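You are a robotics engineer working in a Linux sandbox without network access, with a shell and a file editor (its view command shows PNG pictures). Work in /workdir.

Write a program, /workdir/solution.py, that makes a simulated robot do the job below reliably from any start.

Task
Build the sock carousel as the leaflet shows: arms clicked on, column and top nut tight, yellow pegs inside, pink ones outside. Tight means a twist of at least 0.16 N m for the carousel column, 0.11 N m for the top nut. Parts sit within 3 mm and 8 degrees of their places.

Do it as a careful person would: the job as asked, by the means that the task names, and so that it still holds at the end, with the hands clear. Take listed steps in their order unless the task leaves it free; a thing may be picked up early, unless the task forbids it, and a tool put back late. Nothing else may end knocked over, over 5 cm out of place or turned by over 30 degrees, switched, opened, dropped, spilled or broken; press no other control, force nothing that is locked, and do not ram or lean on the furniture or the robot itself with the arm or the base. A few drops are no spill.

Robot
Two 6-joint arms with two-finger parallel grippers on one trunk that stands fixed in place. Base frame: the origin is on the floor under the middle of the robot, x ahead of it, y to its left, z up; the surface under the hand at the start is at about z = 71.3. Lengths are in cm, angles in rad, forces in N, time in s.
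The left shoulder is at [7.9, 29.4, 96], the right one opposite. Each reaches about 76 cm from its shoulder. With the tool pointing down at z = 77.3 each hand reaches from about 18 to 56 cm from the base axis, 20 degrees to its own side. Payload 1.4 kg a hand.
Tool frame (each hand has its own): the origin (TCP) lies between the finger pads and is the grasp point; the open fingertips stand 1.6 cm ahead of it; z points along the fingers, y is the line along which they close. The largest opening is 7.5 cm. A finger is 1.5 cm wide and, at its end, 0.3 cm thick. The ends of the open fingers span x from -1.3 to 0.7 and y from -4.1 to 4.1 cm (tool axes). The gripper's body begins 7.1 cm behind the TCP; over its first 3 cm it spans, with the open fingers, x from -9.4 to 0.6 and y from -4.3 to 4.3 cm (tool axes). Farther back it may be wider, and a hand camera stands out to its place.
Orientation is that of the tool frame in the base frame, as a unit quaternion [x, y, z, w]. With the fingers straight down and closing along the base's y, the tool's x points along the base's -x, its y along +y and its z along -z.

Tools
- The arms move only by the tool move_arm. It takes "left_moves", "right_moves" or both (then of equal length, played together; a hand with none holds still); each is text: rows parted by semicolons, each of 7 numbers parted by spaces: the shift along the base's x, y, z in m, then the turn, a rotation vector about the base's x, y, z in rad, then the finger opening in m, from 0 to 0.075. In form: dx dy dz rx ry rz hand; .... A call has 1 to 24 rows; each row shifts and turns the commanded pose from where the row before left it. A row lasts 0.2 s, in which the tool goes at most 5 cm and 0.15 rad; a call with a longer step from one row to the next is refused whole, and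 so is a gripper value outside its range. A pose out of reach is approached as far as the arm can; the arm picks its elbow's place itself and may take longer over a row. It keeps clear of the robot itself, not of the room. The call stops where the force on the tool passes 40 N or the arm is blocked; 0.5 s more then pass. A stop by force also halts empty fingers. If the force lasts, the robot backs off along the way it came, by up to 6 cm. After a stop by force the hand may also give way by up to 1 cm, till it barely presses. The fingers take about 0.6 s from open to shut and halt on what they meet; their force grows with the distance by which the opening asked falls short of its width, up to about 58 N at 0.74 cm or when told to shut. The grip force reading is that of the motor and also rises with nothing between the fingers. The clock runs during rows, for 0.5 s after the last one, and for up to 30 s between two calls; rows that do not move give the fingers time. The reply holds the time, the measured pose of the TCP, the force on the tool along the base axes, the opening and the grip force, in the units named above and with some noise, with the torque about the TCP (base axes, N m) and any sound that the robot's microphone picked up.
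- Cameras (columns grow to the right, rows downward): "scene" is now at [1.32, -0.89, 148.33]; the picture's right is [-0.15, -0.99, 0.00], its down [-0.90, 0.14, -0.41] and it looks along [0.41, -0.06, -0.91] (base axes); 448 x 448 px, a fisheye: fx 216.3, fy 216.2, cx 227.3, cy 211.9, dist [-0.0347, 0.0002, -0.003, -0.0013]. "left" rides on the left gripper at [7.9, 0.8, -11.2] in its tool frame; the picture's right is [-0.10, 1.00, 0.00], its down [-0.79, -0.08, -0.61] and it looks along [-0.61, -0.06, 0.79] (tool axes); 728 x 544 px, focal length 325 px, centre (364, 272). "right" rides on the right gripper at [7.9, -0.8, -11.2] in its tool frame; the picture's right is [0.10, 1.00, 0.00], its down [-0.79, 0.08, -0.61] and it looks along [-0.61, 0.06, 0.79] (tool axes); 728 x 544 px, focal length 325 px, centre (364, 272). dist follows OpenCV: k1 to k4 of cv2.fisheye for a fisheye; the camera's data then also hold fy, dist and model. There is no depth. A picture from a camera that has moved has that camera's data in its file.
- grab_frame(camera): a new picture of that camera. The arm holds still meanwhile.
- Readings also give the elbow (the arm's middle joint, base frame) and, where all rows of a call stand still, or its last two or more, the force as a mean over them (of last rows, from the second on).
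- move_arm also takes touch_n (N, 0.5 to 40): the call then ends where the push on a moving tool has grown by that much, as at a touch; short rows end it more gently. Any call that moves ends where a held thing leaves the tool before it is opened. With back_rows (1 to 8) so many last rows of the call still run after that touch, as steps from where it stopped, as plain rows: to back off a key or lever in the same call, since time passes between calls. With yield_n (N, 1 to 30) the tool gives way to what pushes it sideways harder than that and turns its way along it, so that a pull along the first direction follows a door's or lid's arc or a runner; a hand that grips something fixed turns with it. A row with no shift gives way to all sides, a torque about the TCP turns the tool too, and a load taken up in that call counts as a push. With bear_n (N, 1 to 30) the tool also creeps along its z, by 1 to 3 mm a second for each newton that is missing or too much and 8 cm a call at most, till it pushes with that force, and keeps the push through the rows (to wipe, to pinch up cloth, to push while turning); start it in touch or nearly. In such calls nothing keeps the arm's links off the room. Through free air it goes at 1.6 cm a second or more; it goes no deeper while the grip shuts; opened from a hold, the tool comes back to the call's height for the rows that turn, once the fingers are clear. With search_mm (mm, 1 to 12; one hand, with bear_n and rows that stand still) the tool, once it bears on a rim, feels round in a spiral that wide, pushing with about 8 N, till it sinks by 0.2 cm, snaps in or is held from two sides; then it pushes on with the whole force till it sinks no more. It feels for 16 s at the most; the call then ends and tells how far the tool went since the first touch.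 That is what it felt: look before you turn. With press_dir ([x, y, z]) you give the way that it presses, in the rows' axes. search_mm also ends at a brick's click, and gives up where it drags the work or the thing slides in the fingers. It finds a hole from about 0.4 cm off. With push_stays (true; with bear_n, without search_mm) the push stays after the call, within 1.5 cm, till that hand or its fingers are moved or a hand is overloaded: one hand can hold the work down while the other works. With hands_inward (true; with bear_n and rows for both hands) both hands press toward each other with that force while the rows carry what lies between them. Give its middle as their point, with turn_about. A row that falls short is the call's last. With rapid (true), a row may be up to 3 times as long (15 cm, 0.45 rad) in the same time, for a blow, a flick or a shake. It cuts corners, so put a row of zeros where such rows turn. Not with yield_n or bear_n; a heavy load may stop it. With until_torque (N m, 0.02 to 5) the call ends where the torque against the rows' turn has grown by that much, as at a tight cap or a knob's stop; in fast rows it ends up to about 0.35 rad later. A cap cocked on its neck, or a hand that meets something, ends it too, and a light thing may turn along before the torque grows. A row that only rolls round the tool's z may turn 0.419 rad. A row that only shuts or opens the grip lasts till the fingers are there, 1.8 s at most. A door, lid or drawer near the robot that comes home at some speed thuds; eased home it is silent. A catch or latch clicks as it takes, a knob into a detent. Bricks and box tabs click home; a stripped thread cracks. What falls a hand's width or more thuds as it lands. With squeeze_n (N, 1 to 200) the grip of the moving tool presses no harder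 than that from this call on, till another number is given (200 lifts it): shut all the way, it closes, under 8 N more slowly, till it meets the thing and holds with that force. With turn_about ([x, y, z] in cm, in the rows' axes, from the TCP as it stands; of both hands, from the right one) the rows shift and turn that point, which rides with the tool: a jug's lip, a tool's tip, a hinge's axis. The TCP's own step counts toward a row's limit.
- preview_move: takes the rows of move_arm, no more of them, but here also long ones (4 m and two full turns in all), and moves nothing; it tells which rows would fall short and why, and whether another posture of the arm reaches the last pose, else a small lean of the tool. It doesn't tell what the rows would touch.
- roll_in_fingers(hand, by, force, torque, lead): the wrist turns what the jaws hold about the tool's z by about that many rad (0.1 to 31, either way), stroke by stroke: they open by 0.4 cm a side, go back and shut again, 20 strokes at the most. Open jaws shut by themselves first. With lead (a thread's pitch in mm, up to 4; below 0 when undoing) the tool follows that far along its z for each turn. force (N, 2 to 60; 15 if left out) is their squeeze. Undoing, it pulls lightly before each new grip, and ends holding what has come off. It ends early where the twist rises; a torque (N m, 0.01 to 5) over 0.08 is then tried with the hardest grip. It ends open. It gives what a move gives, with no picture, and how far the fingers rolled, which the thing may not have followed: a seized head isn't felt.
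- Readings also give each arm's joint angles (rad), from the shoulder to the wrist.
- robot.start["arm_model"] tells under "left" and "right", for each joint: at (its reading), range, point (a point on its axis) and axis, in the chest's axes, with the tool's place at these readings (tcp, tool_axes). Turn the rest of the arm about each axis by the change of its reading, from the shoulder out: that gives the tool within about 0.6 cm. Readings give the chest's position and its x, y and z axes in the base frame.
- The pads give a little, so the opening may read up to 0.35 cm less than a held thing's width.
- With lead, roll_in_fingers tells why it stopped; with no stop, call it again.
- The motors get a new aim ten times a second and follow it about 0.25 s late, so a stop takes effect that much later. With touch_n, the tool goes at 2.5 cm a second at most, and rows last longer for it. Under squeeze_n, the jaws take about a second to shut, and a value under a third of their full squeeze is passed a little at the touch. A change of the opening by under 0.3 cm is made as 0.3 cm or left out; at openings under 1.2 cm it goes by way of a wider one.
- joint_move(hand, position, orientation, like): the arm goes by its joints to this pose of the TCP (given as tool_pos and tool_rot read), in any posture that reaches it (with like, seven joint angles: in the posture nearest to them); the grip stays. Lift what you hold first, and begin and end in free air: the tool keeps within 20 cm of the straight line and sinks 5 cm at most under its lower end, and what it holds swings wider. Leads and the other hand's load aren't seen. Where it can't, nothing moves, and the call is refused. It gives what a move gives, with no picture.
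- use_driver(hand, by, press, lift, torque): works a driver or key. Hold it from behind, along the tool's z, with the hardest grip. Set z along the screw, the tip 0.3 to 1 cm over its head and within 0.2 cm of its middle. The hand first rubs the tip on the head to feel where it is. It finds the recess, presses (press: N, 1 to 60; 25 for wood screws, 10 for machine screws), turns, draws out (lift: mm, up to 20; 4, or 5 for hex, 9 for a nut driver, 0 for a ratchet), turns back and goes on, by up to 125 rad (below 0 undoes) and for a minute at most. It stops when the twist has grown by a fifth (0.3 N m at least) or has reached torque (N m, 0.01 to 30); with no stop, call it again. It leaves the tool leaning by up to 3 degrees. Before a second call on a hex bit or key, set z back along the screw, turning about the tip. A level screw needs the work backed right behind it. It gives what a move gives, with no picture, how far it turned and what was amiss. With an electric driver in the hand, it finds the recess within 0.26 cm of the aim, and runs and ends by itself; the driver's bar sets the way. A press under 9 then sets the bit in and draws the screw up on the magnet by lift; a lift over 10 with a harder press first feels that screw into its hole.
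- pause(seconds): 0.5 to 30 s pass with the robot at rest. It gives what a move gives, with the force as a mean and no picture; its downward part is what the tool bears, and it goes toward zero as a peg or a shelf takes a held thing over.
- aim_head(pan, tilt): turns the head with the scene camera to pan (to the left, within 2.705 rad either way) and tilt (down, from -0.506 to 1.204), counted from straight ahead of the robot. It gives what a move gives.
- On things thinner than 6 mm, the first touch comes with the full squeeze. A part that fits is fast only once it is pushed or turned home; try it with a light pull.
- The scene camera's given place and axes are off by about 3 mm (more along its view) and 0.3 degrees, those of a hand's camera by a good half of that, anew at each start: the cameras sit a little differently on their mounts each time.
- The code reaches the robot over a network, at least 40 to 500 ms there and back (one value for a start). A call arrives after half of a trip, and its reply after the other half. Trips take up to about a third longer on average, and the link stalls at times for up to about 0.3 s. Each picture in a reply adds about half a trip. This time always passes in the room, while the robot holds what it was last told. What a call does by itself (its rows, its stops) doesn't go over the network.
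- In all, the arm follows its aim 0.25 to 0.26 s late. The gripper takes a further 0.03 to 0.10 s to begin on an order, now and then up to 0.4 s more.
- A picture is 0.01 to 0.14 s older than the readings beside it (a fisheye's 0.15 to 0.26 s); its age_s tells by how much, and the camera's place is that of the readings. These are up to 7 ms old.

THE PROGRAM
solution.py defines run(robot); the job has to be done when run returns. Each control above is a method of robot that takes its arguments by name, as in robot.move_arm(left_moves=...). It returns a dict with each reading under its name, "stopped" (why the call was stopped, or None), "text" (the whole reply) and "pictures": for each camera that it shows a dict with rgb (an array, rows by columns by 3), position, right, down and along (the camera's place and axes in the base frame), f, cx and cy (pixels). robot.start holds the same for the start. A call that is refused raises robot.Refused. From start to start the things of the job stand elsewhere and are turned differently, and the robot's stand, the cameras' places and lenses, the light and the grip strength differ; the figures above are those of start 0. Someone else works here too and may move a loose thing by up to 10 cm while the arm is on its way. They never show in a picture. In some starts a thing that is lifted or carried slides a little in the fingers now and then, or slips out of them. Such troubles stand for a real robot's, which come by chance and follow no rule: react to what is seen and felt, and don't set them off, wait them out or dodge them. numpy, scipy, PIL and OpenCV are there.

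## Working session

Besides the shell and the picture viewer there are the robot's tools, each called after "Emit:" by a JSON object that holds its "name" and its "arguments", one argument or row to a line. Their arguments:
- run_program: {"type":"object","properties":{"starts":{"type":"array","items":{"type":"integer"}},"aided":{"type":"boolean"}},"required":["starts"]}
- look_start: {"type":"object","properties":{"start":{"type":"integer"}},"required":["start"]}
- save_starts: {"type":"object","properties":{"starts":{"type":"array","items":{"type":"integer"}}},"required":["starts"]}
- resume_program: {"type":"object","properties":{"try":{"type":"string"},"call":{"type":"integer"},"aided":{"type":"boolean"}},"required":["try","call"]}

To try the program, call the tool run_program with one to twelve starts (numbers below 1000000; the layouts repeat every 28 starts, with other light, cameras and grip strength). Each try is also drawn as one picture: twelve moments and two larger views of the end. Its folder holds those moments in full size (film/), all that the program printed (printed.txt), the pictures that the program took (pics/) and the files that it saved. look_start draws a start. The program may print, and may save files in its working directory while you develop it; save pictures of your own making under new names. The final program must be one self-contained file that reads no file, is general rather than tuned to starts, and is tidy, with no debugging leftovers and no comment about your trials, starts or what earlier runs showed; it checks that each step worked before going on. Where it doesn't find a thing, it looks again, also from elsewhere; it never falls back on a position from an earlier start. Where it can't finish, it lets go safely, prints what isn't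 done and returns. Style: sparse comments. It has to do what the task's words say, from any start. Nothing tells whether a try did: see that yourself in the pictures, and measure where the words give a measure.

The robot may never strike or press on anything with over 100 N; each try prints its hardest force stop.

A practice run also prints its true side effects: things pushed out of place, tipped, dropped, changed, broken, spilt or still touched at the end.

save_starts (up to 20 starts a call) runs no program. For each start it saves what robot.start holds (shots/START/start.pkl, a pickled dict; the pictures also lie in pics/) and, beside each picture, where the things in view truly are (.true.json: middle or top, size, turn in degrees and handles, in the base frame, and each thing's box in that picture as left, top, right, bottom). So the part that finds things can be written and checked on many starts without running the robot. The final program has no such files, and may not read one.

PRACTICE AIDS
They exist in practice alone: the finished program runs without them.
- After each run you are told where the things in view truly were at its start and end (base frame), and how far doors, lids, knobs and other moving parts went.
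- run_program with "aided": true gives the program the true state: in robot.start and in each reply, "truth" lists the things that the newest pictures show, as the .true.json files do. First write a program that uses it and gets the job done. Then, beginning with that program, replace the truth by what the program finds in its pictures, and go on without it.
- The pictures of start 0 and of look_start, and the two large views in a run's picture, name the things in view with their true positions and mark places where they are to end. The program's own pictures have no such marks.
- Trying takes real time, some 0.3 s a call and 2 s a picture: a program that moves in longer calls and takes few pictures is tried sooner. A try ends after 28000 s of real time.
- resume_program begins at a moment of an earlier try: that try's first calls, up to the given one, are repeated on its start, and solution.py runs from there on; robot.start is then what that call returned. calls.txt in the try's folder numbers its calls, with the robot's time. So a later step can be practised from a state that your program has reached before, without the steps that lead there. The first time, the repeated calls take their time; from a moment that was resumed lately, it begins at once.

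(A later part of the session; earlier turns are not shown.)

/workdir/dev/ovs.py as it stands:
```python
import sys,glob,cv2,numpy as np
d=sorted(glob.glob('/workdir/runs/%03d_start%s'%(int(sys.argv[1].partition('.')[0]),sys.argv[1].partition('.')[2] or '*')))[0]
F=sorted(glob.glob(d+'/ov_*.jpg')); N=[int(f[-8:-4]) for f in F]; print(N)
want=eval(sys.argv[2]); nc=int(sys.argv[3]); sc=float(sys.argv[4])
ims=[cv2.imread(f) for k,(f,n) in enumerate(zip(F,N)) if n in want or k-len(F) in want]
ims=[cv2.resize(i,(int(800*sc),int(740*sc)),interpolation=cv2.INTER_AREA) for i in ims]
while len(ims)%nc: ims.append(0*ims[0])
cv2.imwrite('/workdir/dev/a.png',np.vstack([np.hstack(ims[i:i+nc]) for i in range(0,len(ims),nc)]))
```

View /workdir/dev/b.png

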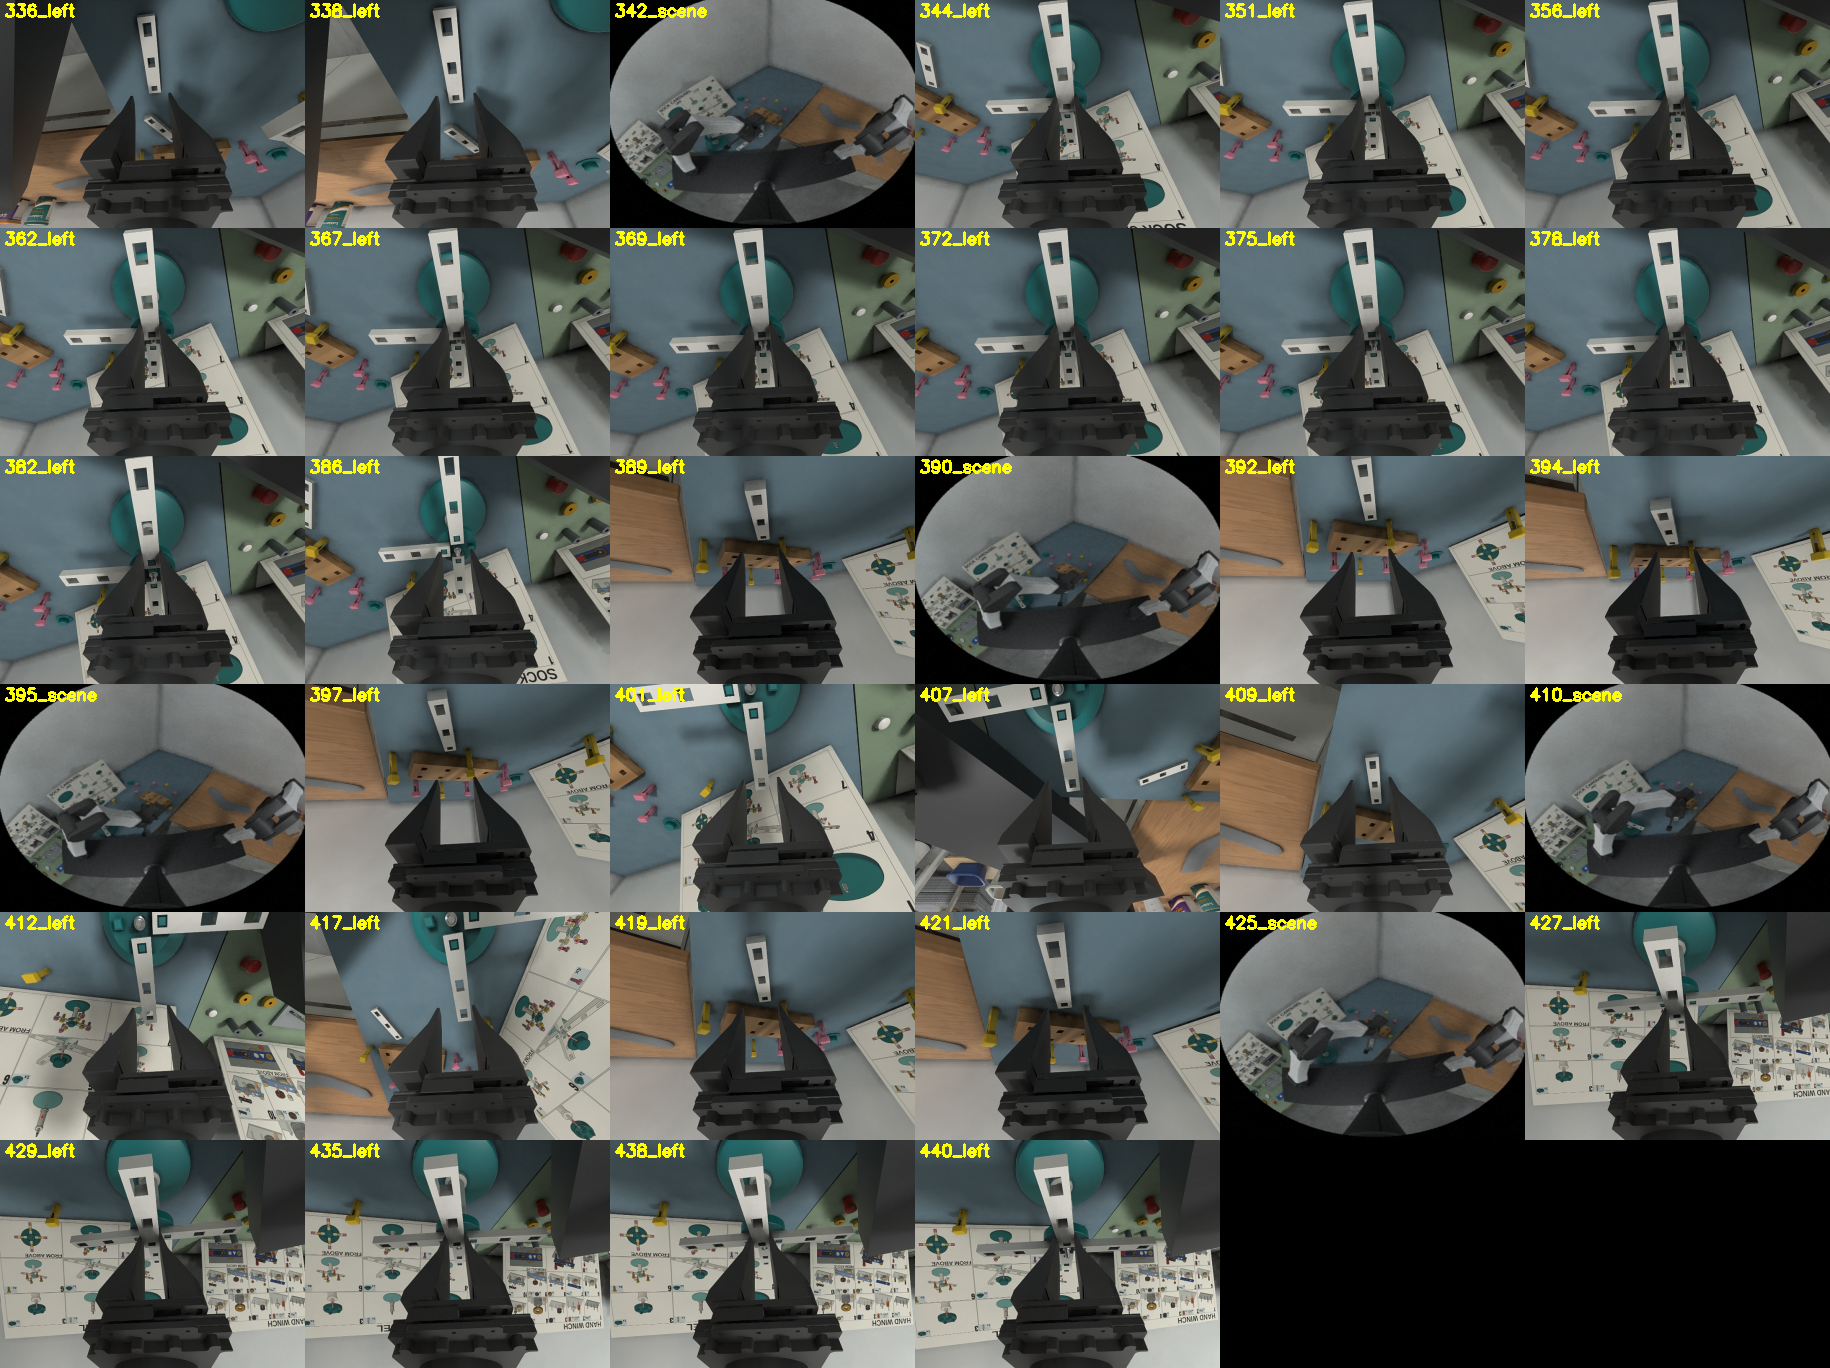

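View /workdir/dev/a.png

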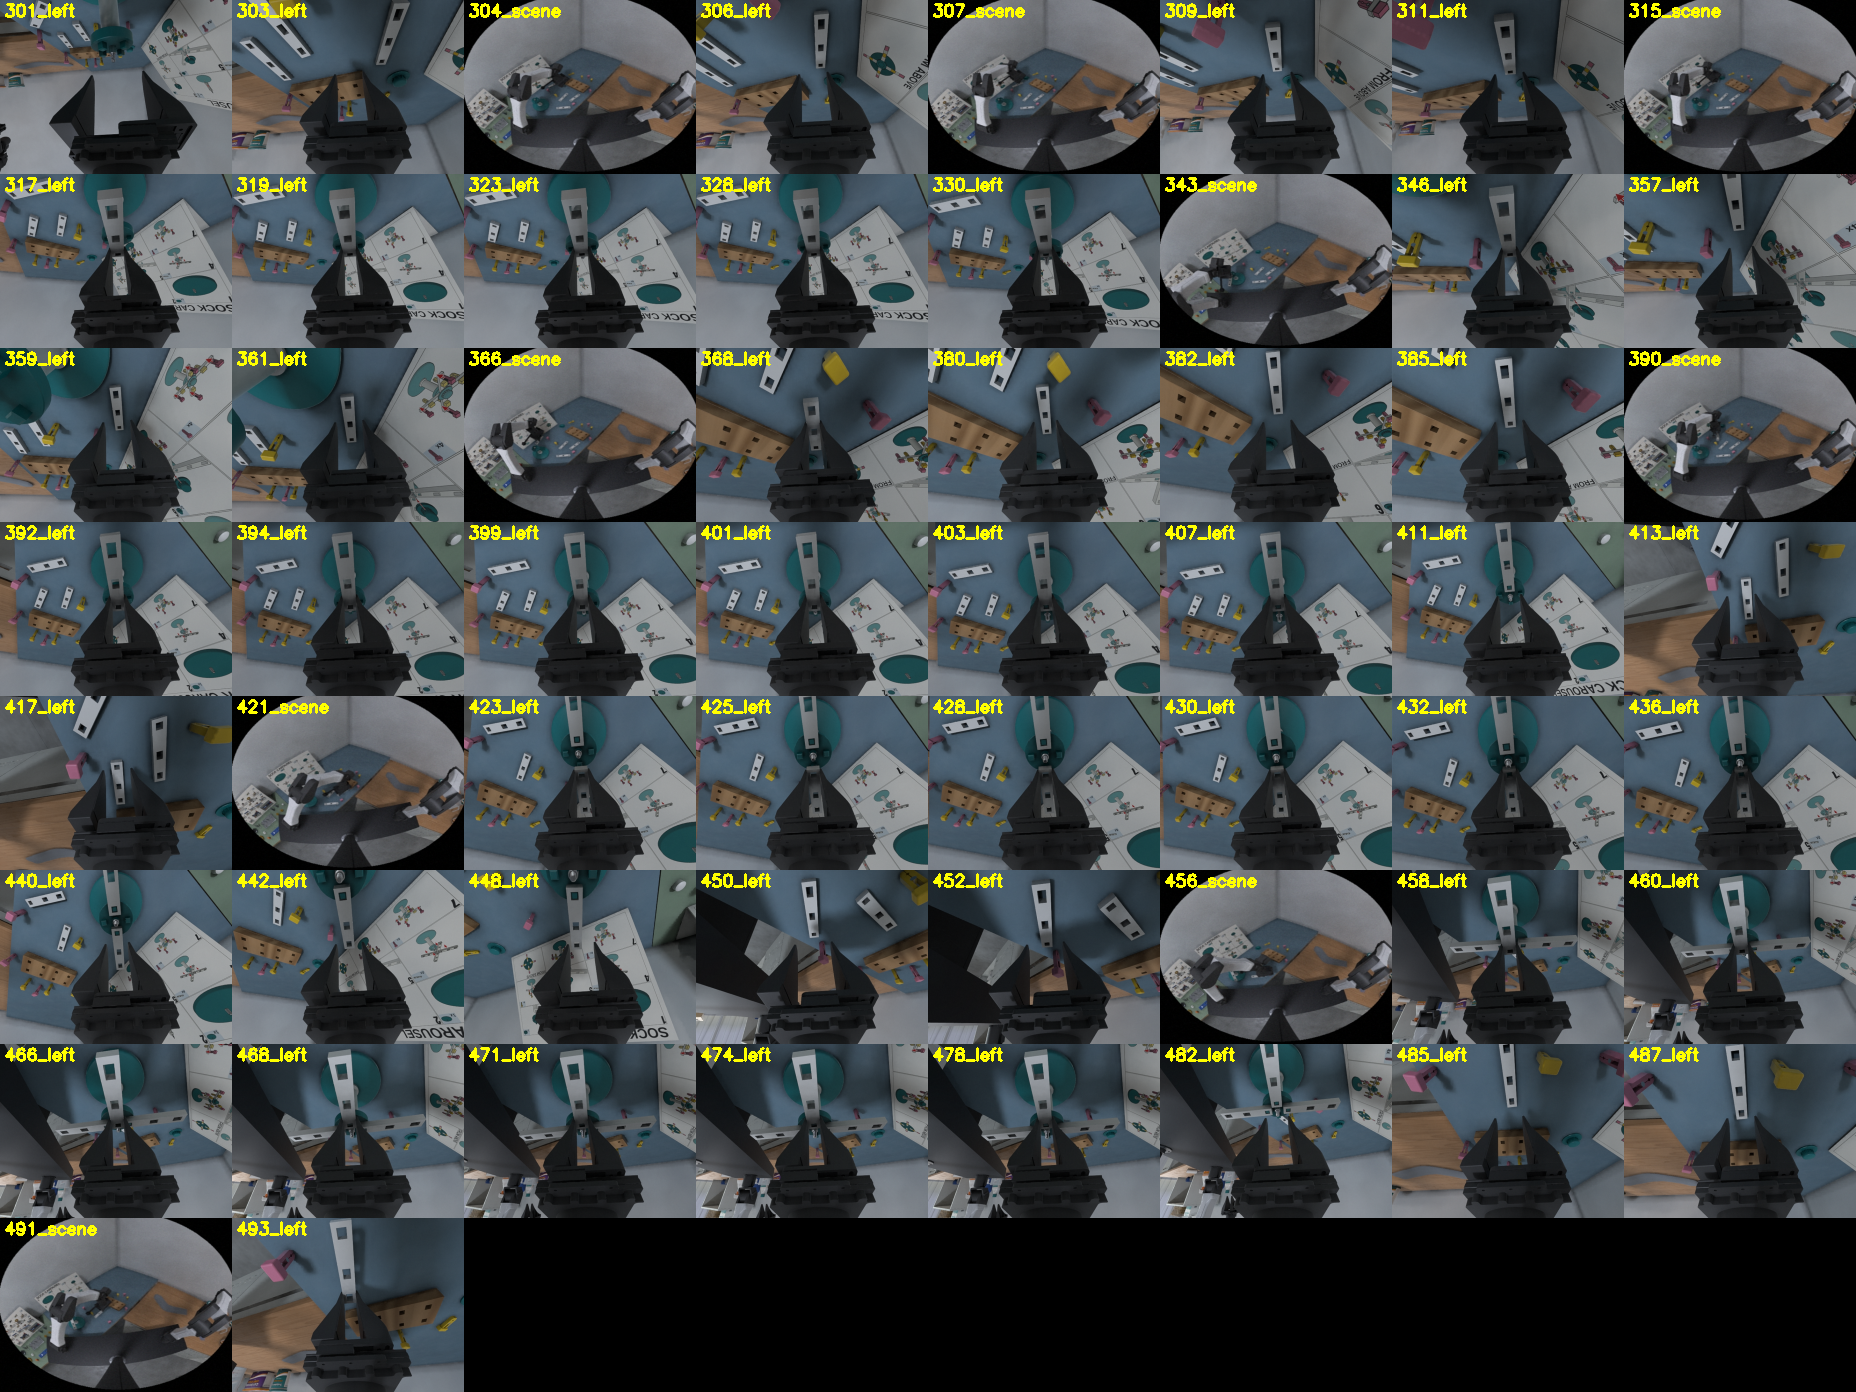

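```bash
cd /workdir && dev/go && grep -h "^confirm\| confirm " runs/09[235]_start*/trace.txt | head -3; grep -c confirm runs/095_start151/trace.txt
```

```text
[46] confirm pink peg 0.83 53.12 0.99 1.00 [ 0.01 -0.03 -0.01 -0.   -0.   -0.01] [ 0.01  0.02 -0.02]
[48] confirm pink peg 0.85 64.67 0.99 1.00 [-0.14  0.01  0.02 -0.    0.    0.  ] [-0.01 -0.02  0.02]
[68] confirm column 0.79 152.38 0.99 1.00 [ 0.11  0.09 -0.05 -0.   -0.    0.  ] [-0.  0.  0.]
43
```

Emit:
{"name": "run_program", "arguments": {
  "starts": [163,165],
  "aided": true
}}

```text
start 163: the program ran to its end; ended at 1724 s after 839 calls; force stops 0; side effects: none; picture: runs/097_start163/film.png
truly, at the start (base frame, cm): weighted carousel foot middle [31.0, 19.2, 75.8], turned -56.0 degrees; carousel hub middle [55.6, 7.6, 75.1], turned -35.0 degrees; carousel arm middle [38.2, -8.1, 74.5], turned -44.0 degrees; carousel arm middle [38.9, -3.6, 74.5], turned -46.0 degrees; carousel arm middle [42.0, 1.0, 74.5], turned -68.0 degrees; carousel arm middle [48.8, 3.1, 74.5], turned 133.0 degrees; yellow sock peg middle [66.7, -2.7, 76.6], turned 136.0 degrees; yellow sock peg middle [60.6, 3.0, 76.6], turned -155.0 degrees; yellow sock peg middle [70.9, -0.1, 76.6], turned -103.0 degrees; yellow sock peg middle [51.7, -21.8, 76.6], turned -85.0 degrees; pink sock peg middle [20.8, 13.7, 76.6], turned -123.0 degrees; pink sock peg middle [27.7, -0.7, 76.6], turned 28.0 degrees; pink sock peg middle [55.9, -3.1, 76.6], turned 70.0 degrees; pink sock peg middle [58.8, -27.3, 76.6], turned -133.0 degrees; carousel column middle [46.6, 13.9, 75.6], turned -154.0 degrees; top nut middle [63.3, -19.8, 75.0], turned -61.0 degrees
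truly, at the end (base frame, cm): weighted carousel foot middle [31.0, 19.1, 75.8], turned -56.0 degrees; carousel hub middle [31.0, 19.2, 85.8], turned 100.0 degrees; carousel arm middle [36.9, 20.2, 86.4], turned 10.0 degrees; carousel arm middle [25.1, 18.4, 86.4], turned -173.0 degrees; carousel arm middle [30.0, 25.1, 86.4], turned 100.0 degrees; carousel arm middle [31.9, 13.3, 86.4], turned -82.0 degrees; yellow sock peg middle [25.2, 18.4, 85.7], turned 9.0 degrees; yellow sock peg middle [30.0, 25.1, 85.6], turned -80.0 degrees; yellow sock peg middle [31.9, 13.3, 85.7], turned 103.0 degrees; yellow sock peg middle [36.9, 20.2, 85.6], turned 9.0 degrees; pink sock peg middle [21.4, 17.9, 85.6], turned 7.0 degrees; pink sock peg middle [32.4, 9.7, 85.6], turned 97.0 degrees; pink sock peg middle [29.4, 28.6, 85.6], turned 98.0 degrees; carousel column middle [31.0, 19.1, 82.1], turned -71.0 degrees; top nut middle [31.0, 19.1, 88.0], turned 9.0 degrees; spacer sleeve middle [23.3, 49.5, 76.3], turned -45.0 degrees
Trying again: the pink peg is not where it was
Trying again: the column is not where it was
Trying again: the pink peg is not where it was

start 165: the program ran to its end; ended at 1390 s after 835 calls; force stops 0; side effects: none; picture: runs/097_start165/film.png
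truly, at the start (base frame, cm): weighted carousel foot middle [23.6, 21.5, 75.8], turned -43.0 degrees; carousel hub middle [48.9, 9.7, 75.1], turned 156.0 degrees; carousel arm middle [24.4, 6.0, 74.5], turned 133.0 degrees; carousel arm middle [34.8, -4.4, 74.5], turned 164.0 degrees; carousel arm middle [38.2, 4.3, 74.5], turned -51.0 degrees; carousel arm middle [41.5, 8.3, 74.5], turned -45.0 degrees; yellow sock peg middle [36.9, -15.0, 76.6], turned 117.0 degrees; yellow sock peg middle [30.4, 13.3, 76.6], turned -25.0 degrees; yellow sock peg middle [58.7, -17.1, 76.6], turned 142.0 degrees; yellow sock peg middle [42.4, -3.5, 76.6], turned -9.0 degrees; pink sock peg middle [62.1, 1.3, 76.6], turned -72.0 degrees; pink sock peg middle [61.7, -9.6, 76.6], turned -140.0 degrees; pink sock peg middle [50.0, -20.3, 76.6], turned 99.0 degrees; carousel column middle [36.0, 27.4, 75.6], turned -179.0 degrees; top nut middle [68.1, 5.3, 75.0], turned 16.0 degrees; carousel leaflet middle [54.0, 30.1, 87.3], turned -44.0 degrees
truly, at the end (base frame, cm): weighted carousel foot middle [28.5, 21.5, 75.8], turned -44.0 degrees; carousel hub middle [28.5, 21.6, 85.8], turned -40.0 degrees; carousel arm middle [32.2, 26.3, 86.4], turned 52.0 degrees; carousel arm middle [33.1, 17.8, 86.4], turned -40.0 degrees; carousel arm middle [24.7, 16.9, 86.4], turned -129.0 degrees; carousel arm middle [23.9, 25.4, 86.4], turned 140.0 degrees; yellow sock peg middle [24.8, 16.9, 85.6], turned 48.0 degrees; yellow sock peg middle [32.2, 26.2, 85.6], turned 53.0 degrees; yellow sock peg middle [33.1, 17.8, 85.6], turned -40.0 degrees; yellow sock peg middle [23.9, 25.4, 85.6], turned 141.0 degrees; pink sock peg middle [34.5, 29.2, 85.6], turned 52.0 degrees; pink sock peg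 middle [21.1, 27.7, 85.6], turned 140.0 degrees; pink sock peg middle [22.5, 14.1, 85.6], turned -129.0 degrees; pink sock peg middle [35.9, 15.4, 85.6], turned 140.0 degrees; carousel column middle [28.5, 21.5, 82.1], turned -91.0 degrees; top nut middle [28.5, 21.5, 88.0], turned -42.0 degrees
Trying again: the arm is not where it was
```

```bash
cd /workdir; grep -h -B3 -A1 "not where it was" runs/097_start163/trace.txt | cut -c1-220; echo; grep "confirm column" runs/097_start163/trace.txt; echo; grep -h -B4 -A1 "not where it was" runs/097_start165/trace.txt | cut -c1-220; grep "confirm arm" runs/097_start165/trace.txt; cat dev/py; sed -n 1,80p dev/devrun.py
```

```text
== state 44 t=122 cpu=16 []
[44] move pink peg 7.21 left [0.] [0.82] [1.98] None [20.62 13.58 76.65]
[48] confirm pink peg 0.60 45.14 0.00 0.04 [-0.09  0.05  0.04 -0.    0.    0.07] [-0.01 -0.    0.04]
[48] TROUBLE the pink peg is not where it was 
[49] move pink peg 7.72 right [0.87] [1.33] [1.98] None [20.51 13.59 76.65]
--
[76] confirm column 0.82 135.84 0.37 1.00 [ 0.02 -0.2   0.17 -0.    0.   -0.  ] [-0.64 -0.3   0.17]
[76] opening 1.90
[78] confirm column 0.76 115.35 0.21 1.00 [ 0.01  0.11 -0.03 -0.    0.    0.  ] [ 0.14  0.07 -0.03]
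[78] TROUBLE the column is not where it was 
[81] move column 4.06 left [-0.7] [0.24] [2.85] None [46.39 13.84 75.55]
--
== state 744 t=1528 cpu=92 [('pink peg', 2)]
[744] move pink peg 1.63 right [0.35] [0.1] [1.38] 3 [ 58.26 -27.3   76.65]
[748] confirm pink peg 0.59 50.20 0.00 0.03 [ 0.24  0.2  -0.   -0.    0.    0.03] [ 0.  0. -0.]
[748] TROUBLE the pink peg is not where it was 
[749] move pink peg 2.09 right [0.52] [0.44] [1.38] 3 [ 58.56 -27.36  76.65]

[76] confirm column 0.82 135.84 0.37 1.00 [ 0.02 -0.2   0.17 -0.    0.   -0.  ] [-0.64 -0.3   0.17]
[78] confirm column 0.76 115.35 0.21 1.00 [ 0.01  0.11 -0.03 -0.    0.    0.  ] [ 0.14  0.07 -0.03]
[86] confirm column 0.81 134.98 0.40 1.00 [-0.19  0.07  0.09 -0.    0.    0.01] [-0.36 -0.14  0.09]
[88] confirm column 0.82 112.52 0.24 1.00 [ 0.08  0.02 -0.01  0.   -0.   -0.  ] [ 0.06  0.03 -0.01]
[107] confirm column 0.74 145.99 0.89 1.00 [ 0.02 -0.24  0.03 -0.   -0.    0.03] [ 0. -0. -0.]
[109] confirm column 0.74 164.10 0.68 1.00 [-0.04  0.17 -0.09  0.    0.    0.04] [ 0.05 -0.01 -0.09]

[281] unseen 0
== state 281 t=456 cpu=30 [('arm', 0)]
[281] move arm 3.96 right [0.7] [1.14] [1.8] 3 [34.78 -4.44 74.5 ]
[285] confirm arm 0.99 176.00 0.99 1.00 [-2.25  1.85 -0.01  0.    0.   -0.  ] [ 0.03 -0.   -0.02]
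[285] TROUBLE the arm is not where it was 
[288] move arm 4.54 left [0.17] [0.02] [1.8] 1 [38.1   4.29 74.5 ]
[255] confirm arm 0.99 116.00 1.00 1.00 [-0.07 -0.02  0.12  0.    0.   -0.  ] [ 0. -0. -0.]
[257] confirm arm 0.99 140.00 1.00 1.00 [ 0.09  0.08 -0.02 -0.    0.    0.  ] [ 0.01 -0.01 -0.02]
[285] confirm arm 0.99 176.00 0.99 1.00 [-2.25  1.85 -0.01  0.    0.   -0.  ] [ 0.03 -0.   -0.02]
[292] confirm arm 0.99 110.00 1.00 1.00 [0.08 0.1  0.08 0.   0.   0.  ] [ 0.   -0.01 -0.01]
[294] confirm arm 0.99 138.00 1.00 1.00 [-0.16 -0.03  0.01  0.   -0.   -0.  ] [-0.01  0.01  0.01]
[326] confirm arm 0.99 142.00 0.98 1.00 [-0.1  -0.01  0.02  0.    0.    0.  ] [ 0.   -0.   -0.01]
[328] confirm arm 0.99 178.00 0.99 1.00 [ 0.07  0.03  0.01 -0.   -0.   -0.  ] [-0.    0.01  0.01]
[362] confirm arm 0.99 142.00 1.00 1.00 [0.1  0.04 0.06 0.   0.   0.  ] [ 0.   -0.   -0.01]
[365] confirm arm 0.99 176.00 1.00 1.00 [-0.17 -0.09 -0.03  0.    0.   -0.  ] [ 0.01 -0.01 -0.03]
#!/bin/bash
PYTHONPATH=$PYTHONPATH:/workdir/dev OMP_NUM_THREADS=1 OPENBLAS_NUM_THREADS=1 python3 "$@"
import pickle,time,sys,io,traceback
np.set_printoptions(precision=2,suppress=True,linewidth=200)
class Logged:
    def __init__(s,robot,base=0):
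        s._r=robot; s.start=robot.start; s.Refused=robot.Refused; s.log=[]; s.n=base; s.truth=robot.start.get('truth')
    def __getattr__(s,name):
        def f(**kw):
            try: r=getattr(s._r,name)(**kw)
            except s.Refused as e:
                s.n+=1; s.log.append(dict(kind=name,kw=kw,refused=str(e),n=s.n)); raise
            s.n+=1; s.truth=r.get('truth',s.truth); d=dict(r)
            if d.get('pictures'): d['pictures']={c:dict(p,rgb=cv2.imencode('.png',p['rgb'])[1]) for c,p in d['pictures'].items()}
            s.log.append(dict(kind=name,kw=kw,r=d,n=s.n)); return r
        return f
    def save(s):
        b=pickle.dumps(dict(start=s.start,log=s.log))
        for i in range(0,len(b),35000000): open('log.pkl.%02d'%(i//35000000),'wb').write(b[i:i+35000000])
def _registry():
    g=globals(); reg={'kind%d'%i:k for i,k in enumerate(KINDS)}
    reg.update({'cls'+n:v for n,v in g.items() if isinstance(v,type) and v.__module__==Hand.__module__})
    return reg
def dump_state(obj,name):
    reg={id(v):k for k,v in _registry().items()}
    class P(pickle.Pickler):
        def persistent_id(s,o):
            if isinstance(o,Logged): return 'robot'
            if isinstance(o,(Picture,Heights)): return 'none'
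            return reg.get(id(o))
    P(open(name,'wb')).dump(obj)
def load_state(name,robot):
    reg=_registry(); reg['robot']=robot; reg['none']=None
    class U(pickle.Unpickler):
        def persistent_load(s,k): return reg[k]
    return U(open(name,'rb')).load()
def true_things(robot,word): return [t for t in robot.truth or [] if word in t['name']]
```

```bash
cd /workdir && sed -n '/^class Part/,/^# ---.*free space/p' dev/final095.py; dev/ovs.py 97.163 "[48,748,78]" 3 0.85
```

```text
class Part:
    """votes: the evidence that a lying column points the way its frame has it."""
    kind: Kind
    frame: np.ndarray
    merit: float = 0.0
    seen_at: int = 0
    looks: int = 0
    rest: np.ndarray = None
    votes: float = 1.0
    perched: bool = False

    @property
    def middle(self):
        return point(self.frame, self.kind.shape.middle)

    @property
    def upright(self):
        return self.frame[2, 2] > 0.97

    def overlaps(self, other):
        stacked = BLOCK in (self.kind, other.kind) or self.perched or other.perched
        if stacked and self.kind.colour != other.kind.colour:
            return False
        outlines = [cv2.convexHull(np.float32(carry(p.frame, p.kind.shape.corners)[:, :2])) for p in (self, other)]
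        return cv2.intersectConvexConvex(*outlines)[0] > 0.3 * min(map(cv2.contourArea, outlines))


@dataclass
class View:
    """What one picture told: (part, its pose seen from the camera, the information on that) for each part."""
    arm: Linkage
    joints: np.ndarray
    gears: np.ndarray
    camera: np.ndarray
    notes: list = field(default_factory=list)


def measurement(picture, sighting, part):
    axes, result = both(picture.camera[:3, :3]), sighting.fit
    spread = np.linalg.inv(result.information + stiffness([3, 3, 3, 0.6, 0.6, 0.6]))
    frame = part.kind.like(nudge(result.frame, spread @ result.pull), part.frame)
    floor = np.diag(np.square([0.02, 0.02, 0.004 * picture.depth(part.middle), 0.01, 0.01, 0.01]))
    return part, inverse(picture.camera) @ frame, np.linalg.inv(axes.T @ spread @ axes + floor)


class Map:
    """The loose things on the table. Seeing them from many postures also reveals the arms' errors."""

    def __init__(self, room, arms):
        self.room, self.arms, self.parts, self.views, self.clock = room, arms, [], [], 0

    def of(self, kind):
        return [part for part in self.parts if part.kind is kind]

    def sure(self, kind):
        return [part for part in self.of(kind) if part.looks and part.merit > 0.5]

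    def put(self, kind, frame, merit, old=None):
        self.parts = [part for part in self.parts if part is not old] + [Part(kind, frame, merit, looks=1, rest=frame)]

    def prune(self, loose):
        """Drops doubles, and doubtful parts beyond the number of their kind that is loose."""
        ranked, self.parts = sorted(self.parts, key=lambda part: -part.merit), []
        for part in ranked:
            spare = len(self.sure(part.kind)) >= loose(part.kind) and part.merit < 0.7
            if not spare and not any(part.overlaps(other) for other in self.parts):
                self.parts.append(part)

    def common_shift(self, sightings, slack):
        offers = [(part.middle - point(s.frame, s.kind.shape.middle), k)
                  for k, s in enumerate(sightings) for part in self.of(s.kind)]
        offers = [(shift * (X + Y), k) for shift, k in offers if length(shift) < max(5 * slack, 2)]

        def support(shift):
            near = [(k, length(other - shift)) for other, k in offers]
            return sum(max(np.exp(-d * d / 2) for j, d in near if j == k) for k in {k for k, _ in near})
        return max([np.zeros(3)] + [shift for shift, _ in offers], key=lambda s: support(s) - 0.1 * length(s))

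    def absorb(self, picture, sightings, slack):
        self.clock += 1
        shift, news = self.common_shift(sightings, slack), []
        for sighting in sightings:
            frame, kind = shifted(sighting.frame, shift), sighting.kind
            middle = point(frame, kind.shape.middle)
            depth, sight = picture.depth(middle), unit(middle - picture.eye)
            merit = sighting.score * min(1, sighting.seen + 0.1) * min(1, 25 / depth, abs(sight[2]) / 0.45) ** 0.5
            if kind is COLUMN and self.outvoted(frame, sighting.vote, slack + 0.02 * depth):
                continue
            same = [part for part in self.of(kind)
                    if part.seen_at < self.clock and self.agrees(part, frame, slack + 0.02 * depth, sight)]
            sighting.part = min(same, key=lambda other: length(other.middle - middle), default=None)
            if sighting.part:
                sighting.part.merit, sighting.part.seen_at = max(sighting.part.merit, merit), self.clock
                sighting.part.votes += sighting.vote
                if sighting.score > 0.8 and slack < 0.5 and picture.view.arm and not sighting.perched:
                    sighting.part.rest, sighting.part.perched = kind.like(frame, sighting.part.frame), False
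            else:
                news.append((sighting, Part(kind, frame, merit, self.clock, rest=frame, votes=sighting.vote,
                                            perched=sighting.perched)))
        if slack <= 0.5:
            self.parts = [part for part in self.parts if part.seen_at == self.clock
                          or not self.is_gone(picture, replace(part, frame=shifted(part.frame, -shift)))]
        for sighting, part in news:
            rivals = [other for other in self.parts if self.clash(picture, part, other, slack)]
            sure = sighting.score > 0.75 and sighting.seen > 0.8 and part.merit > 0.6 and part.kind is not BLOCK
            if all(other.seen_at < self.clock and (sure or part.merit > 0.9 * other.merit) for other in rivals):
                self.parts = [other for other in self.parts if other not in rivals] + [part]
                sighting.part = part
        for sighting in sightings:
            if sighting.part:
                sighting.part.looks += picture.view.arm is not None
                if sighting.score > 0.65 and (picture.view.arm is not None or sighting.kind not in PEGS.values()):
                    picture.view.notes.append(measurement(picture, sighting, sighting.part))
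        if picture.view.notes:
            self.views.append(picture.view)

    def outvoted(self, frame, vote, slack):
        """Whether a column is known to lie the other way round; if this vote tips the scale, that one is dropped."""
        for part in self.of(COLUMN):
            if self.agrees(part, frame @ END_FOR_END, slack):
                part.votes, part.seen_at = part.votes - vote, self.clock
                if part.votes >= 0:
                    return True
                self.parts.remove(part)
        return False

    def clash(self, picture, new, old, slack):
        """Whether the two would stand in each other's place, or are drawn from the same patch of the picture."""
        if length(new.middle - old.middle) > new.kind.shape.radius + old.kind.shape.radius + 3:
            return False
        if new.overlaps(old):
            return True
        if new.kind.colour != old.kind.colour or old.seen_at == self.clock:
            return False
        a, b = (picture.draw(part.kind.shape, part.frame) for part in (new, old))
        return (a & b).sum() > 0.4 * min(a.sum(), b.sum()) or length(new.middle - old.middle) < 1.2 + 0.7 * slack

    @staticmethod
    def agrees(part, frame, slack, sight=np.zeros(3)):
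        kind = part.kind
        step = gap(kind.like(frame, part.frame), part.frame)
        step[:3] -= 0.75 * (step[:3] @ sight) * sight
        return (length(step[3:]) < 0.15 + 0.5 / kind.shape.radius
                and length(step[:3]) < 0.2 + 1.2 * slack + (part.looks < 2))

    @staticmethod
    def is_gone(picture, part):
        shape = part.kind.shape
        if not 2 + shape.radius < picture.depth(part.middle) < 45:
            return False
        body = picture.draw(shape, part.frame)
        shown = body & picture.free
        return (shown.sum() > max(60, 0.4 * body.sum()) and picture.masks['table'][shown].mean() > 0.6
                and picture.masks[part.kind.colour][shown].mean() < 0.3)

    def adjust(self, rounds=3):
        """Least squares over the arms' errors and the parts' poses, with each camera's own jitter folded in."""
        parts = list({note[0]: None for view in self.views for note in view.notes})
        size = len(ERROR_SPREAD)
        slots = {arm: size * k + np.arange(size) for k, arm in enumerate(self.arms)}
        slots.update({part: size * len(self.arms) + 6 * k + np.arange(6) for k, part in enumerate(parts)})
        total = size * len(self.arms) + 6 * len(parts)
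        for _ in range(rounds):
            normal, pull = np.zeros((total, total)), np.zeros(total)

            def add(index, rows, weight, miss):
                normal[np.ix_(index, index)] += rows.T @ weight @ rows
                pull[index] -= rows.T @ weight @ miss
            for arm in self.arms:
                add(slots[arm], np.eye(size), np.diag(ERROR_SPREAD ** -2.0), arm.errors - USUAL_ERRORS)
            for part in parts:
                give = 50 if part.perched else 1 if part.upright else 5
                add(slots[part], np.eye(6), stiffness([30, 30, 0.02 * give, 0.005 * give, 0.005 * give, 3]),
                    gap(part.frame, part.rest))
            for view, camera, slopes in self.cameras():
                count = len(view.notes)
                frames = np.array([note[0].frame for note in view.notes])
                miss = gap(inverse(camera) @ frames, np.array([note[1] for note in view.notes])).ravel()
                axes = both(camera[:3, :3]).T
                by_camera = -(axes @ lever(frames[:, :3, 3] - camera[:3, 3])).reshape(-1, 6)
                jitter = stiffness([0.06] * 3 + [0.0025] * 3 if view.arm else [0.4, 0.4, 0.7] + [0.006] * 3)
                trust = np.ones(count)
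                for _ in range(3):
                    weight = np.zeros((count, 6, count, 6))
                    for k, note in enumerate(view.notes):
                        weight[k, :, k] = trust[k] * note[2]
                    weight = weight.reshape(6 * count, -1)
                    gain = np.linalg.solve(jitter + by_camera.T @ weight @ by_camera, by_camera.T @ weight)
                    rest = (miss - by_camera @ gain @ miss).reshape(-1, 6)
                    trust = np.array([1 / (1 + r @ note[2] @ r / 15) for r, note in zip(rest, view.notes)])
                rows, index = np.kron(np.eye(count), axes), np.concatenate([slots[note[0]] for note in view.notes])
                if view.arm:
                    rows, index = np.c_[rows, by_camera @ slopes], np.r_[index, slots[view.arm]]
                add(index, rows, weight - weight @ by_camera @ gain, miss)
            step = np.linalg.solve(normal, pull)
            for arm in self.arms:
                arm.errors = arm.errors + step[slots[arm]]
            for part in parts:
                part.frame = nudge(part.frame, step[slots[part]])

    def cameras(self):
        for arm in [None] + self.arms:
            views = [view for view in self.views if view.arm is arm]
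            if arm is None:
                yield from ((view, view.camera, None) for view in views)
            elif views:
                trials = arm.errors + np.vstack([np.zeros(len(ERROR_SPREAD)), 1e-5 * np.eye(len(ERROR_SPREAD))])
                joints, gears = (np.array([[getattr(view, key)] for view in views]) for key in ('joints', 'gears'))
                cameras = arm.camera(joints, gears, trials)
                slopes = np.swapaxes(gap(cameras[:, 1:], cameras[:, :1]), 1, 2) / 1e-5
                yield from zip(views, cameras[:, 0], slopes)

# ---------------------------------------------------------------- free spacebash: dev/ovs.py: Permission denied
```

View /workdir/dev/a.png

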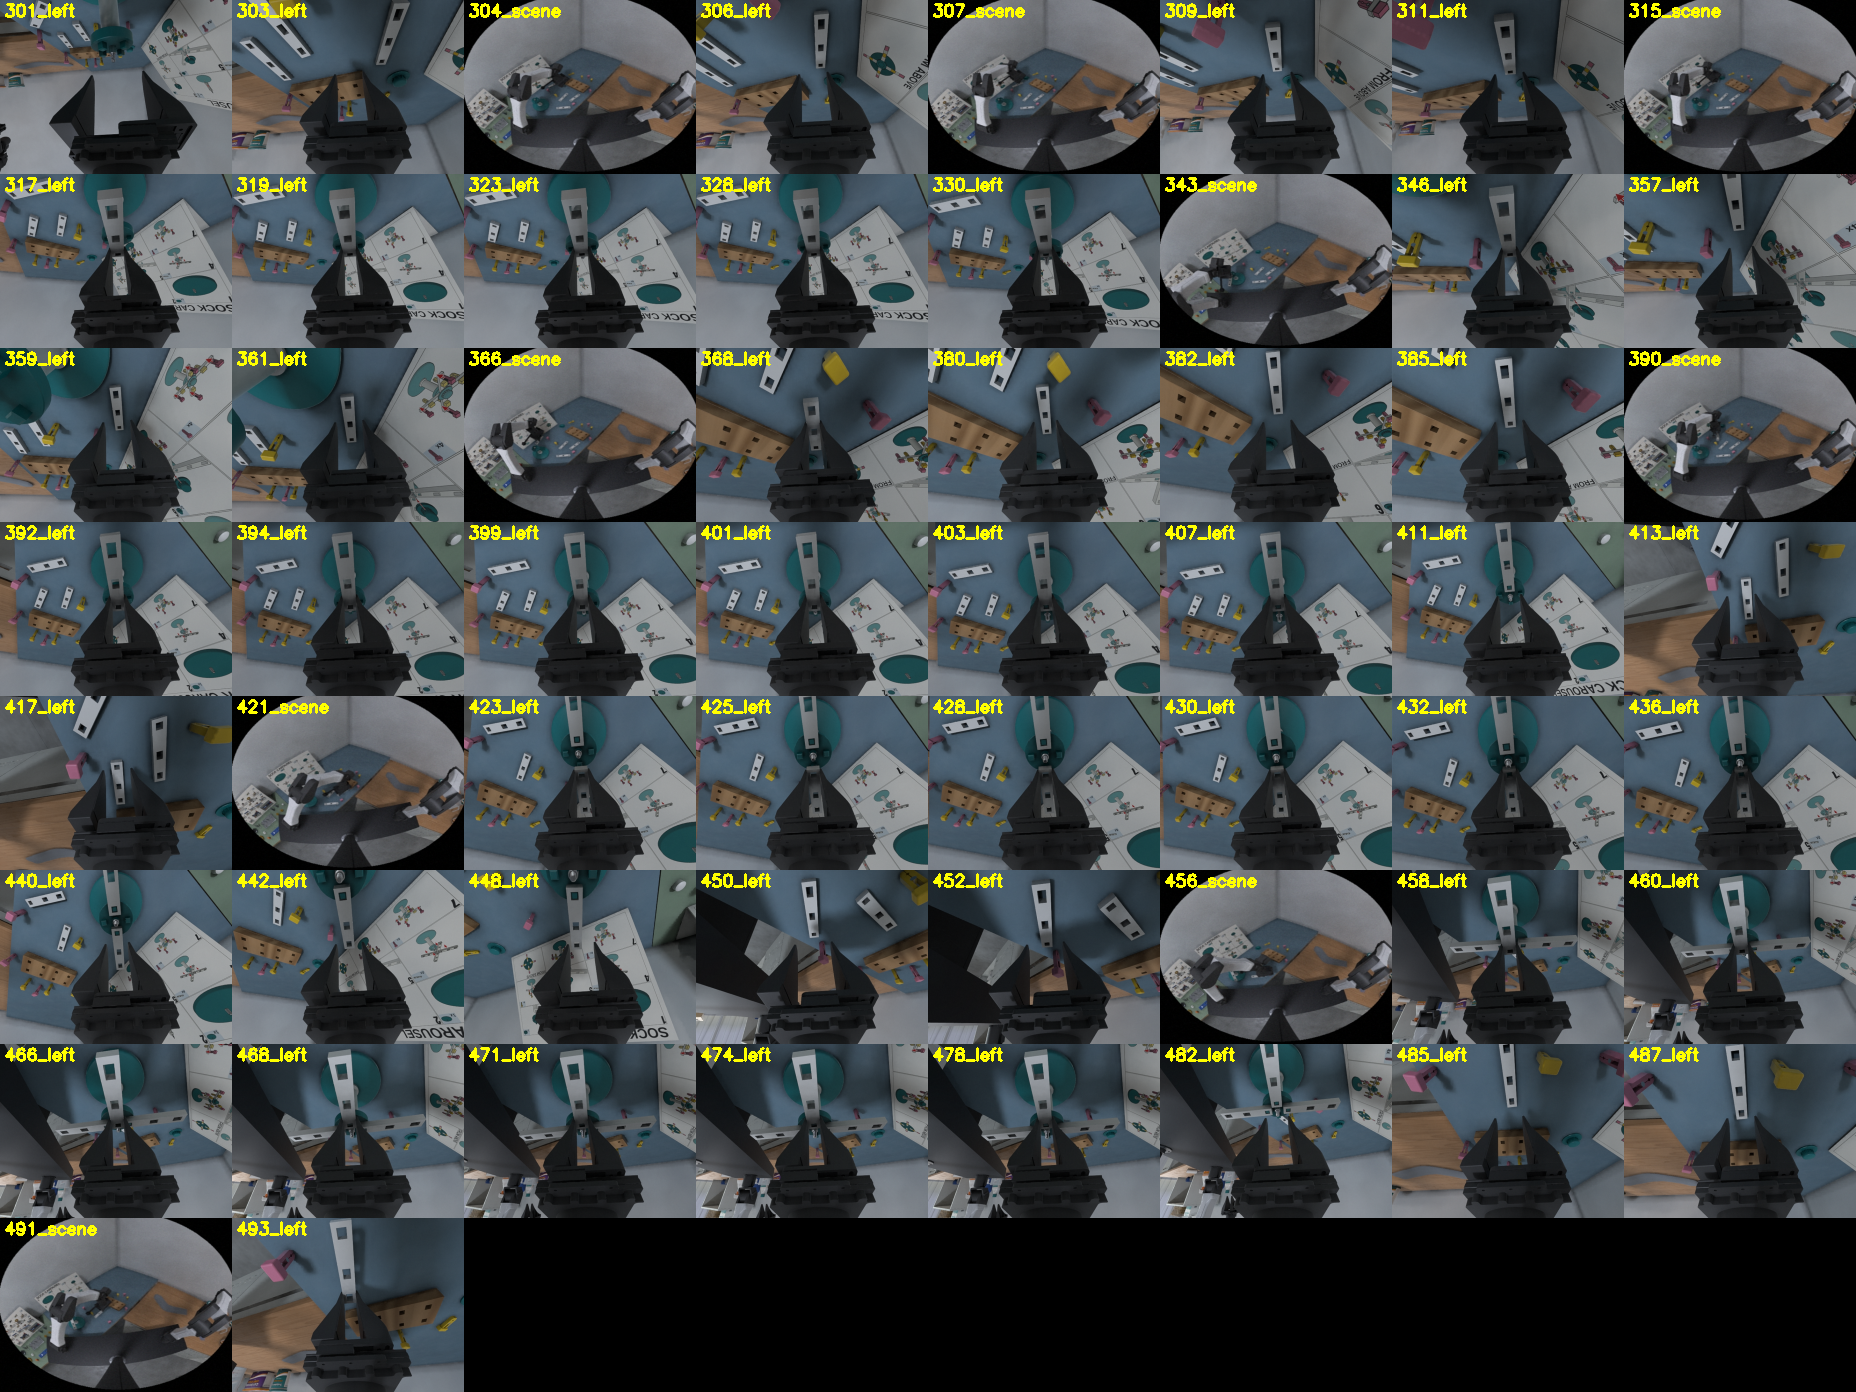

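```bash
cd /workdir && dev/py dev/ovs.py 97.163 "[48,748]" 2 0.85; grep -h "confirm" runs/09[2-7]_start*/trace.txt | awk '{ if ($3=="pink"||$3=="yellow") {m=$5;i=$7;s=$8} else {m=$4;i=$6;s=$7}; if (m+(i>0.25?i:0.25)<1.15) print }' | cut -c1-120
```

```text
[115, 117, 121, 124, 126, 133, 135, 170, 207, 210, 213, 215, 223, 233, 235, 239, 241, 246, 250, 261, 267, 271, 273, 276, 280, 284, 294, 300, 305, 310, 312, 315, 319, 323, 349, 351, 357, 359, 361, 366, 371, 373, 376, 380, 384, 396, 400, 402, 408, 413, 472, 513, 520, 525, 527, 538, 554, 556, 558, 563, 565, 575, 586, 588, 592, 597, 599, 614, 616, 621, 634, 637, 642, 647, 649, 662, 673, 675, 679, 684, 689, 691, 701, 703, 713, 715, 719, 724, 726, 732, 744, 759, 761, 766, 769, 773, 775, 784, 789, 794, 810, 812, 818, 823, 825, 835, 837]
[480] confirm nut 0.20 84.58 0.00 0.41 [ 0.06 -0.08  0.04  0.   -0.    0.01] [-0.05  0.01  0.04]
[623] confirm yellow peg 0.46 48.21 0.00 0.02 [ 0.17 -0.18  0.04 -0.    0.    0.08] [-0.03  0.01  0.04]
[284] confirm arm 0.63 130.00 0.37 1.00 [-0.19 -0.54  0.06  0.   -0.    0.01] [-0.05  0.05  0.06]
[855] confirm yellow peg 0.36 57.74 0.00 0.17 [ 0.16 -0.11  0.13 -0.    0.   -0.02] [-0.24  0.2   0.13]
[226] confirm hub 0.13 61.93 0.00 0.70 [ 0.06  0.    0.   -0.    0.    0.  ] [-0.  0.  0.]
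[981] confirm pink peg 0.51 49.34 0.00 0.25 [ 0.22  0.16 -0.02 -0.    0.    0.07] [ 0.   -0.   -0.02]
[1025] confirm yellow peg 0.88 56.78 0.00 0.01 [-0.19 -0.29  0.01 -0.   -0.   -0.39] [-0.01 -0.02  0.01]
[113] confirm pink peg 0.43 46.40 0.00 0.03 [ 0.1  -0.09  0.02  0.    0.    0.14] [-0.01 -0.    0.02]
[366] confirm arm 0.25 141.00 0.00 0.75 [-1.53  2.31  0.01  0.   -0.    2.94] [-0.  0.  0.]
[388] confirm arm 0.27 124.00 0.00 0.27 [ 0.6   0.26  0.06 -0.01  0.   -2.93] [-0.04  0.01  0.06]
[1364] confirm pink peg 0.16 39.10 0.00 1.00 [-0.07  0.07 -0.    0.    0.   -0.05] [ 0. -0. -0.]
[72] confirm column 0.82 114.92 0.25 1.00 [-0.07 -0.   -0.07  0.    0.   -0.01] [ 0.42  0.17 -0.07]
[494] confirm yellow peg 0.53 55.05 0.00 0.00 [-0.18 -0.04  0.03  0.   -0.    0.08] [-0.03 -0.01  0.03]
[45] confirm yellow peg 0.57 52.19 0.00 0.01 [-0.06  0.06 -0.03  0.   -0.    0.03] [ 0.02  0.01 -0.03]
[915] confirm pink peg 0.53 48.92 0.00 0.02 [ 0.04 -0.14  0.01  0.   -0.   -0.28] [ 0.   -0.    0.01]
[396] confirm nut 0.23 87.00 0.00 0.11 [-0.31  0.06 -0.06  0.    0.    0.1 ] [ 0.04 -0.02 -0.06]
[680] confirm pink peg 0.48 52.08 0.00 0.01 [ 0.09  0.03 -0.02  0.   -0.    0.02] [ 0.02  0.   -0.02]
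[755] confirm pink peg 0.50 48.13 0.00 0.01 [-0.02  0.    0.01  0.   -0.    0.18] [-0.01 -0.    0.01]
[663] confirm pink peg 0.53 54.20 0.00 0.01 [ 0.01  0.03 -0.02  0.   -0.    0.03] [ 0.01  0.01 -0.02]
[98] confirm column 0.75 121.72 0.32 1.00 [ 0.05  0.12  0.03  0.   -0.    0.  ] [-0.1   0.16  0.03]
[229] confirm hub 0.17 64.65 0.13 1.00 [ 0.06  0.11 -0.   -0.    0.   -0.  ] [ 0. -0. -0.]
[736] confirm pink peg 0.40 50.25 0.00 0.00 [ 0.24  0.22 -0.09  0.   -0.    0.02] [ 0.12  0.09 -0.09]
[67] confirm arm 0.69 100.00 0.00 0.00 [-0.59  0.5   0.09 -0.    0.   -0.  ] [-0.11  0.09  0.09]
[93] confirm column 0.31 156.07 0.00 0.33 [ 0.08 -0.06 -0.06 -0.    0.    0.01] [ 0.03  0.04 -0.06]
[360] confirm arm 0.15 148.00 0.00 1.00 [ 0.76 -3.08  0.02 -0.   -0.    3.1 ] [-0.    0.02  0.02]
[759] confirm yellow peg 0.49 53.26 0.00 0.02 [-0.01  0.07  0.01 -0.   -0.   -0.23] [-0.   -0.01  0.01]
[159] confirm hub 0.15 62.98 0.06 1.00 [-0.15  0.08 -0.02 -0.    0.   -0.  ] [ 0.02 -0.01 -0.02]
[613] confirm yellow peg 0.43 40.13 0.00 0.12 [0.13 0.1  0.03 0.   0.   0.14] [0.   0.01 0.03]
[836] confirm pink peg 0.48 54.14 0.00 0.03 [ 0.09 -0.34  0.01 -0.   -0.    0.03] [-0.01  0.02  0.01]
[494] confirm nut 0.20 83.91 0.00 1.00 [ 0.   -0.15  0.    0.   -0.    0.  ] [ 0.  0. -0.]
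[914] confirm pink peg 0.54 49.15 0.00 0.03 [ 0.06 -0.09  0.02 -0.   -0.   -0.04] [-0.    0.01  0.02]
[788] confirm pink peg 0.40 57.31 0.00 0.15 [ 0.08  0.05 -0.06  0.    0.    0.  ] [ 0.22  0.11 -0.06]
[48] confirm pink peg 0.60 45.14 0.00 0.04 [-0.09  0.05  0.04 -0.    0.    0.07] [-0.01 -0.    0.04]
[78] confirm column 0.76 115.35 0.21 1.00 [ 0.01  0.11 -0.03 -0.    0.    0.  ] [ 0.14  0.07 -0.03]
[88] confirm column 0.82 112.52 0.24 1.00 [ 0.08  0.02 -0.01  0.   -0.   -0.  ] [ 0.06  0.03 -0.01]
[748] confirm pink peg 0.59 50.20 0.00 0.03 [ 0.24  0.2  -0.   -0.    0.    0.03] [ 0.  0. -0.]Traceback (most recent call last):
  File "/workdir/dev/ovs.py", line 8, in <module>
    cv2.imwrite('/workdir/dev/a.png',np.vstack([np.hstack(ims[i:i+nc]) for i in range(0,len(ims),nc)]))
                                     ~~~~~~~~~^^^^^^^^^^^^^^^^^^^^^^^^^^^^^^^^^^^^^^^^^^^^^^^^^^^^^^^^
    return _nx.concatenate(arrs, 0, dtype=dtype, casting=casting)
           ~~~~~~~~~~~~~~~^^^^^^^^^^^^^^^^^^^^^^^^^^^^^^^^^^^^^^^
ValueError: need at least one array to concatenate
```

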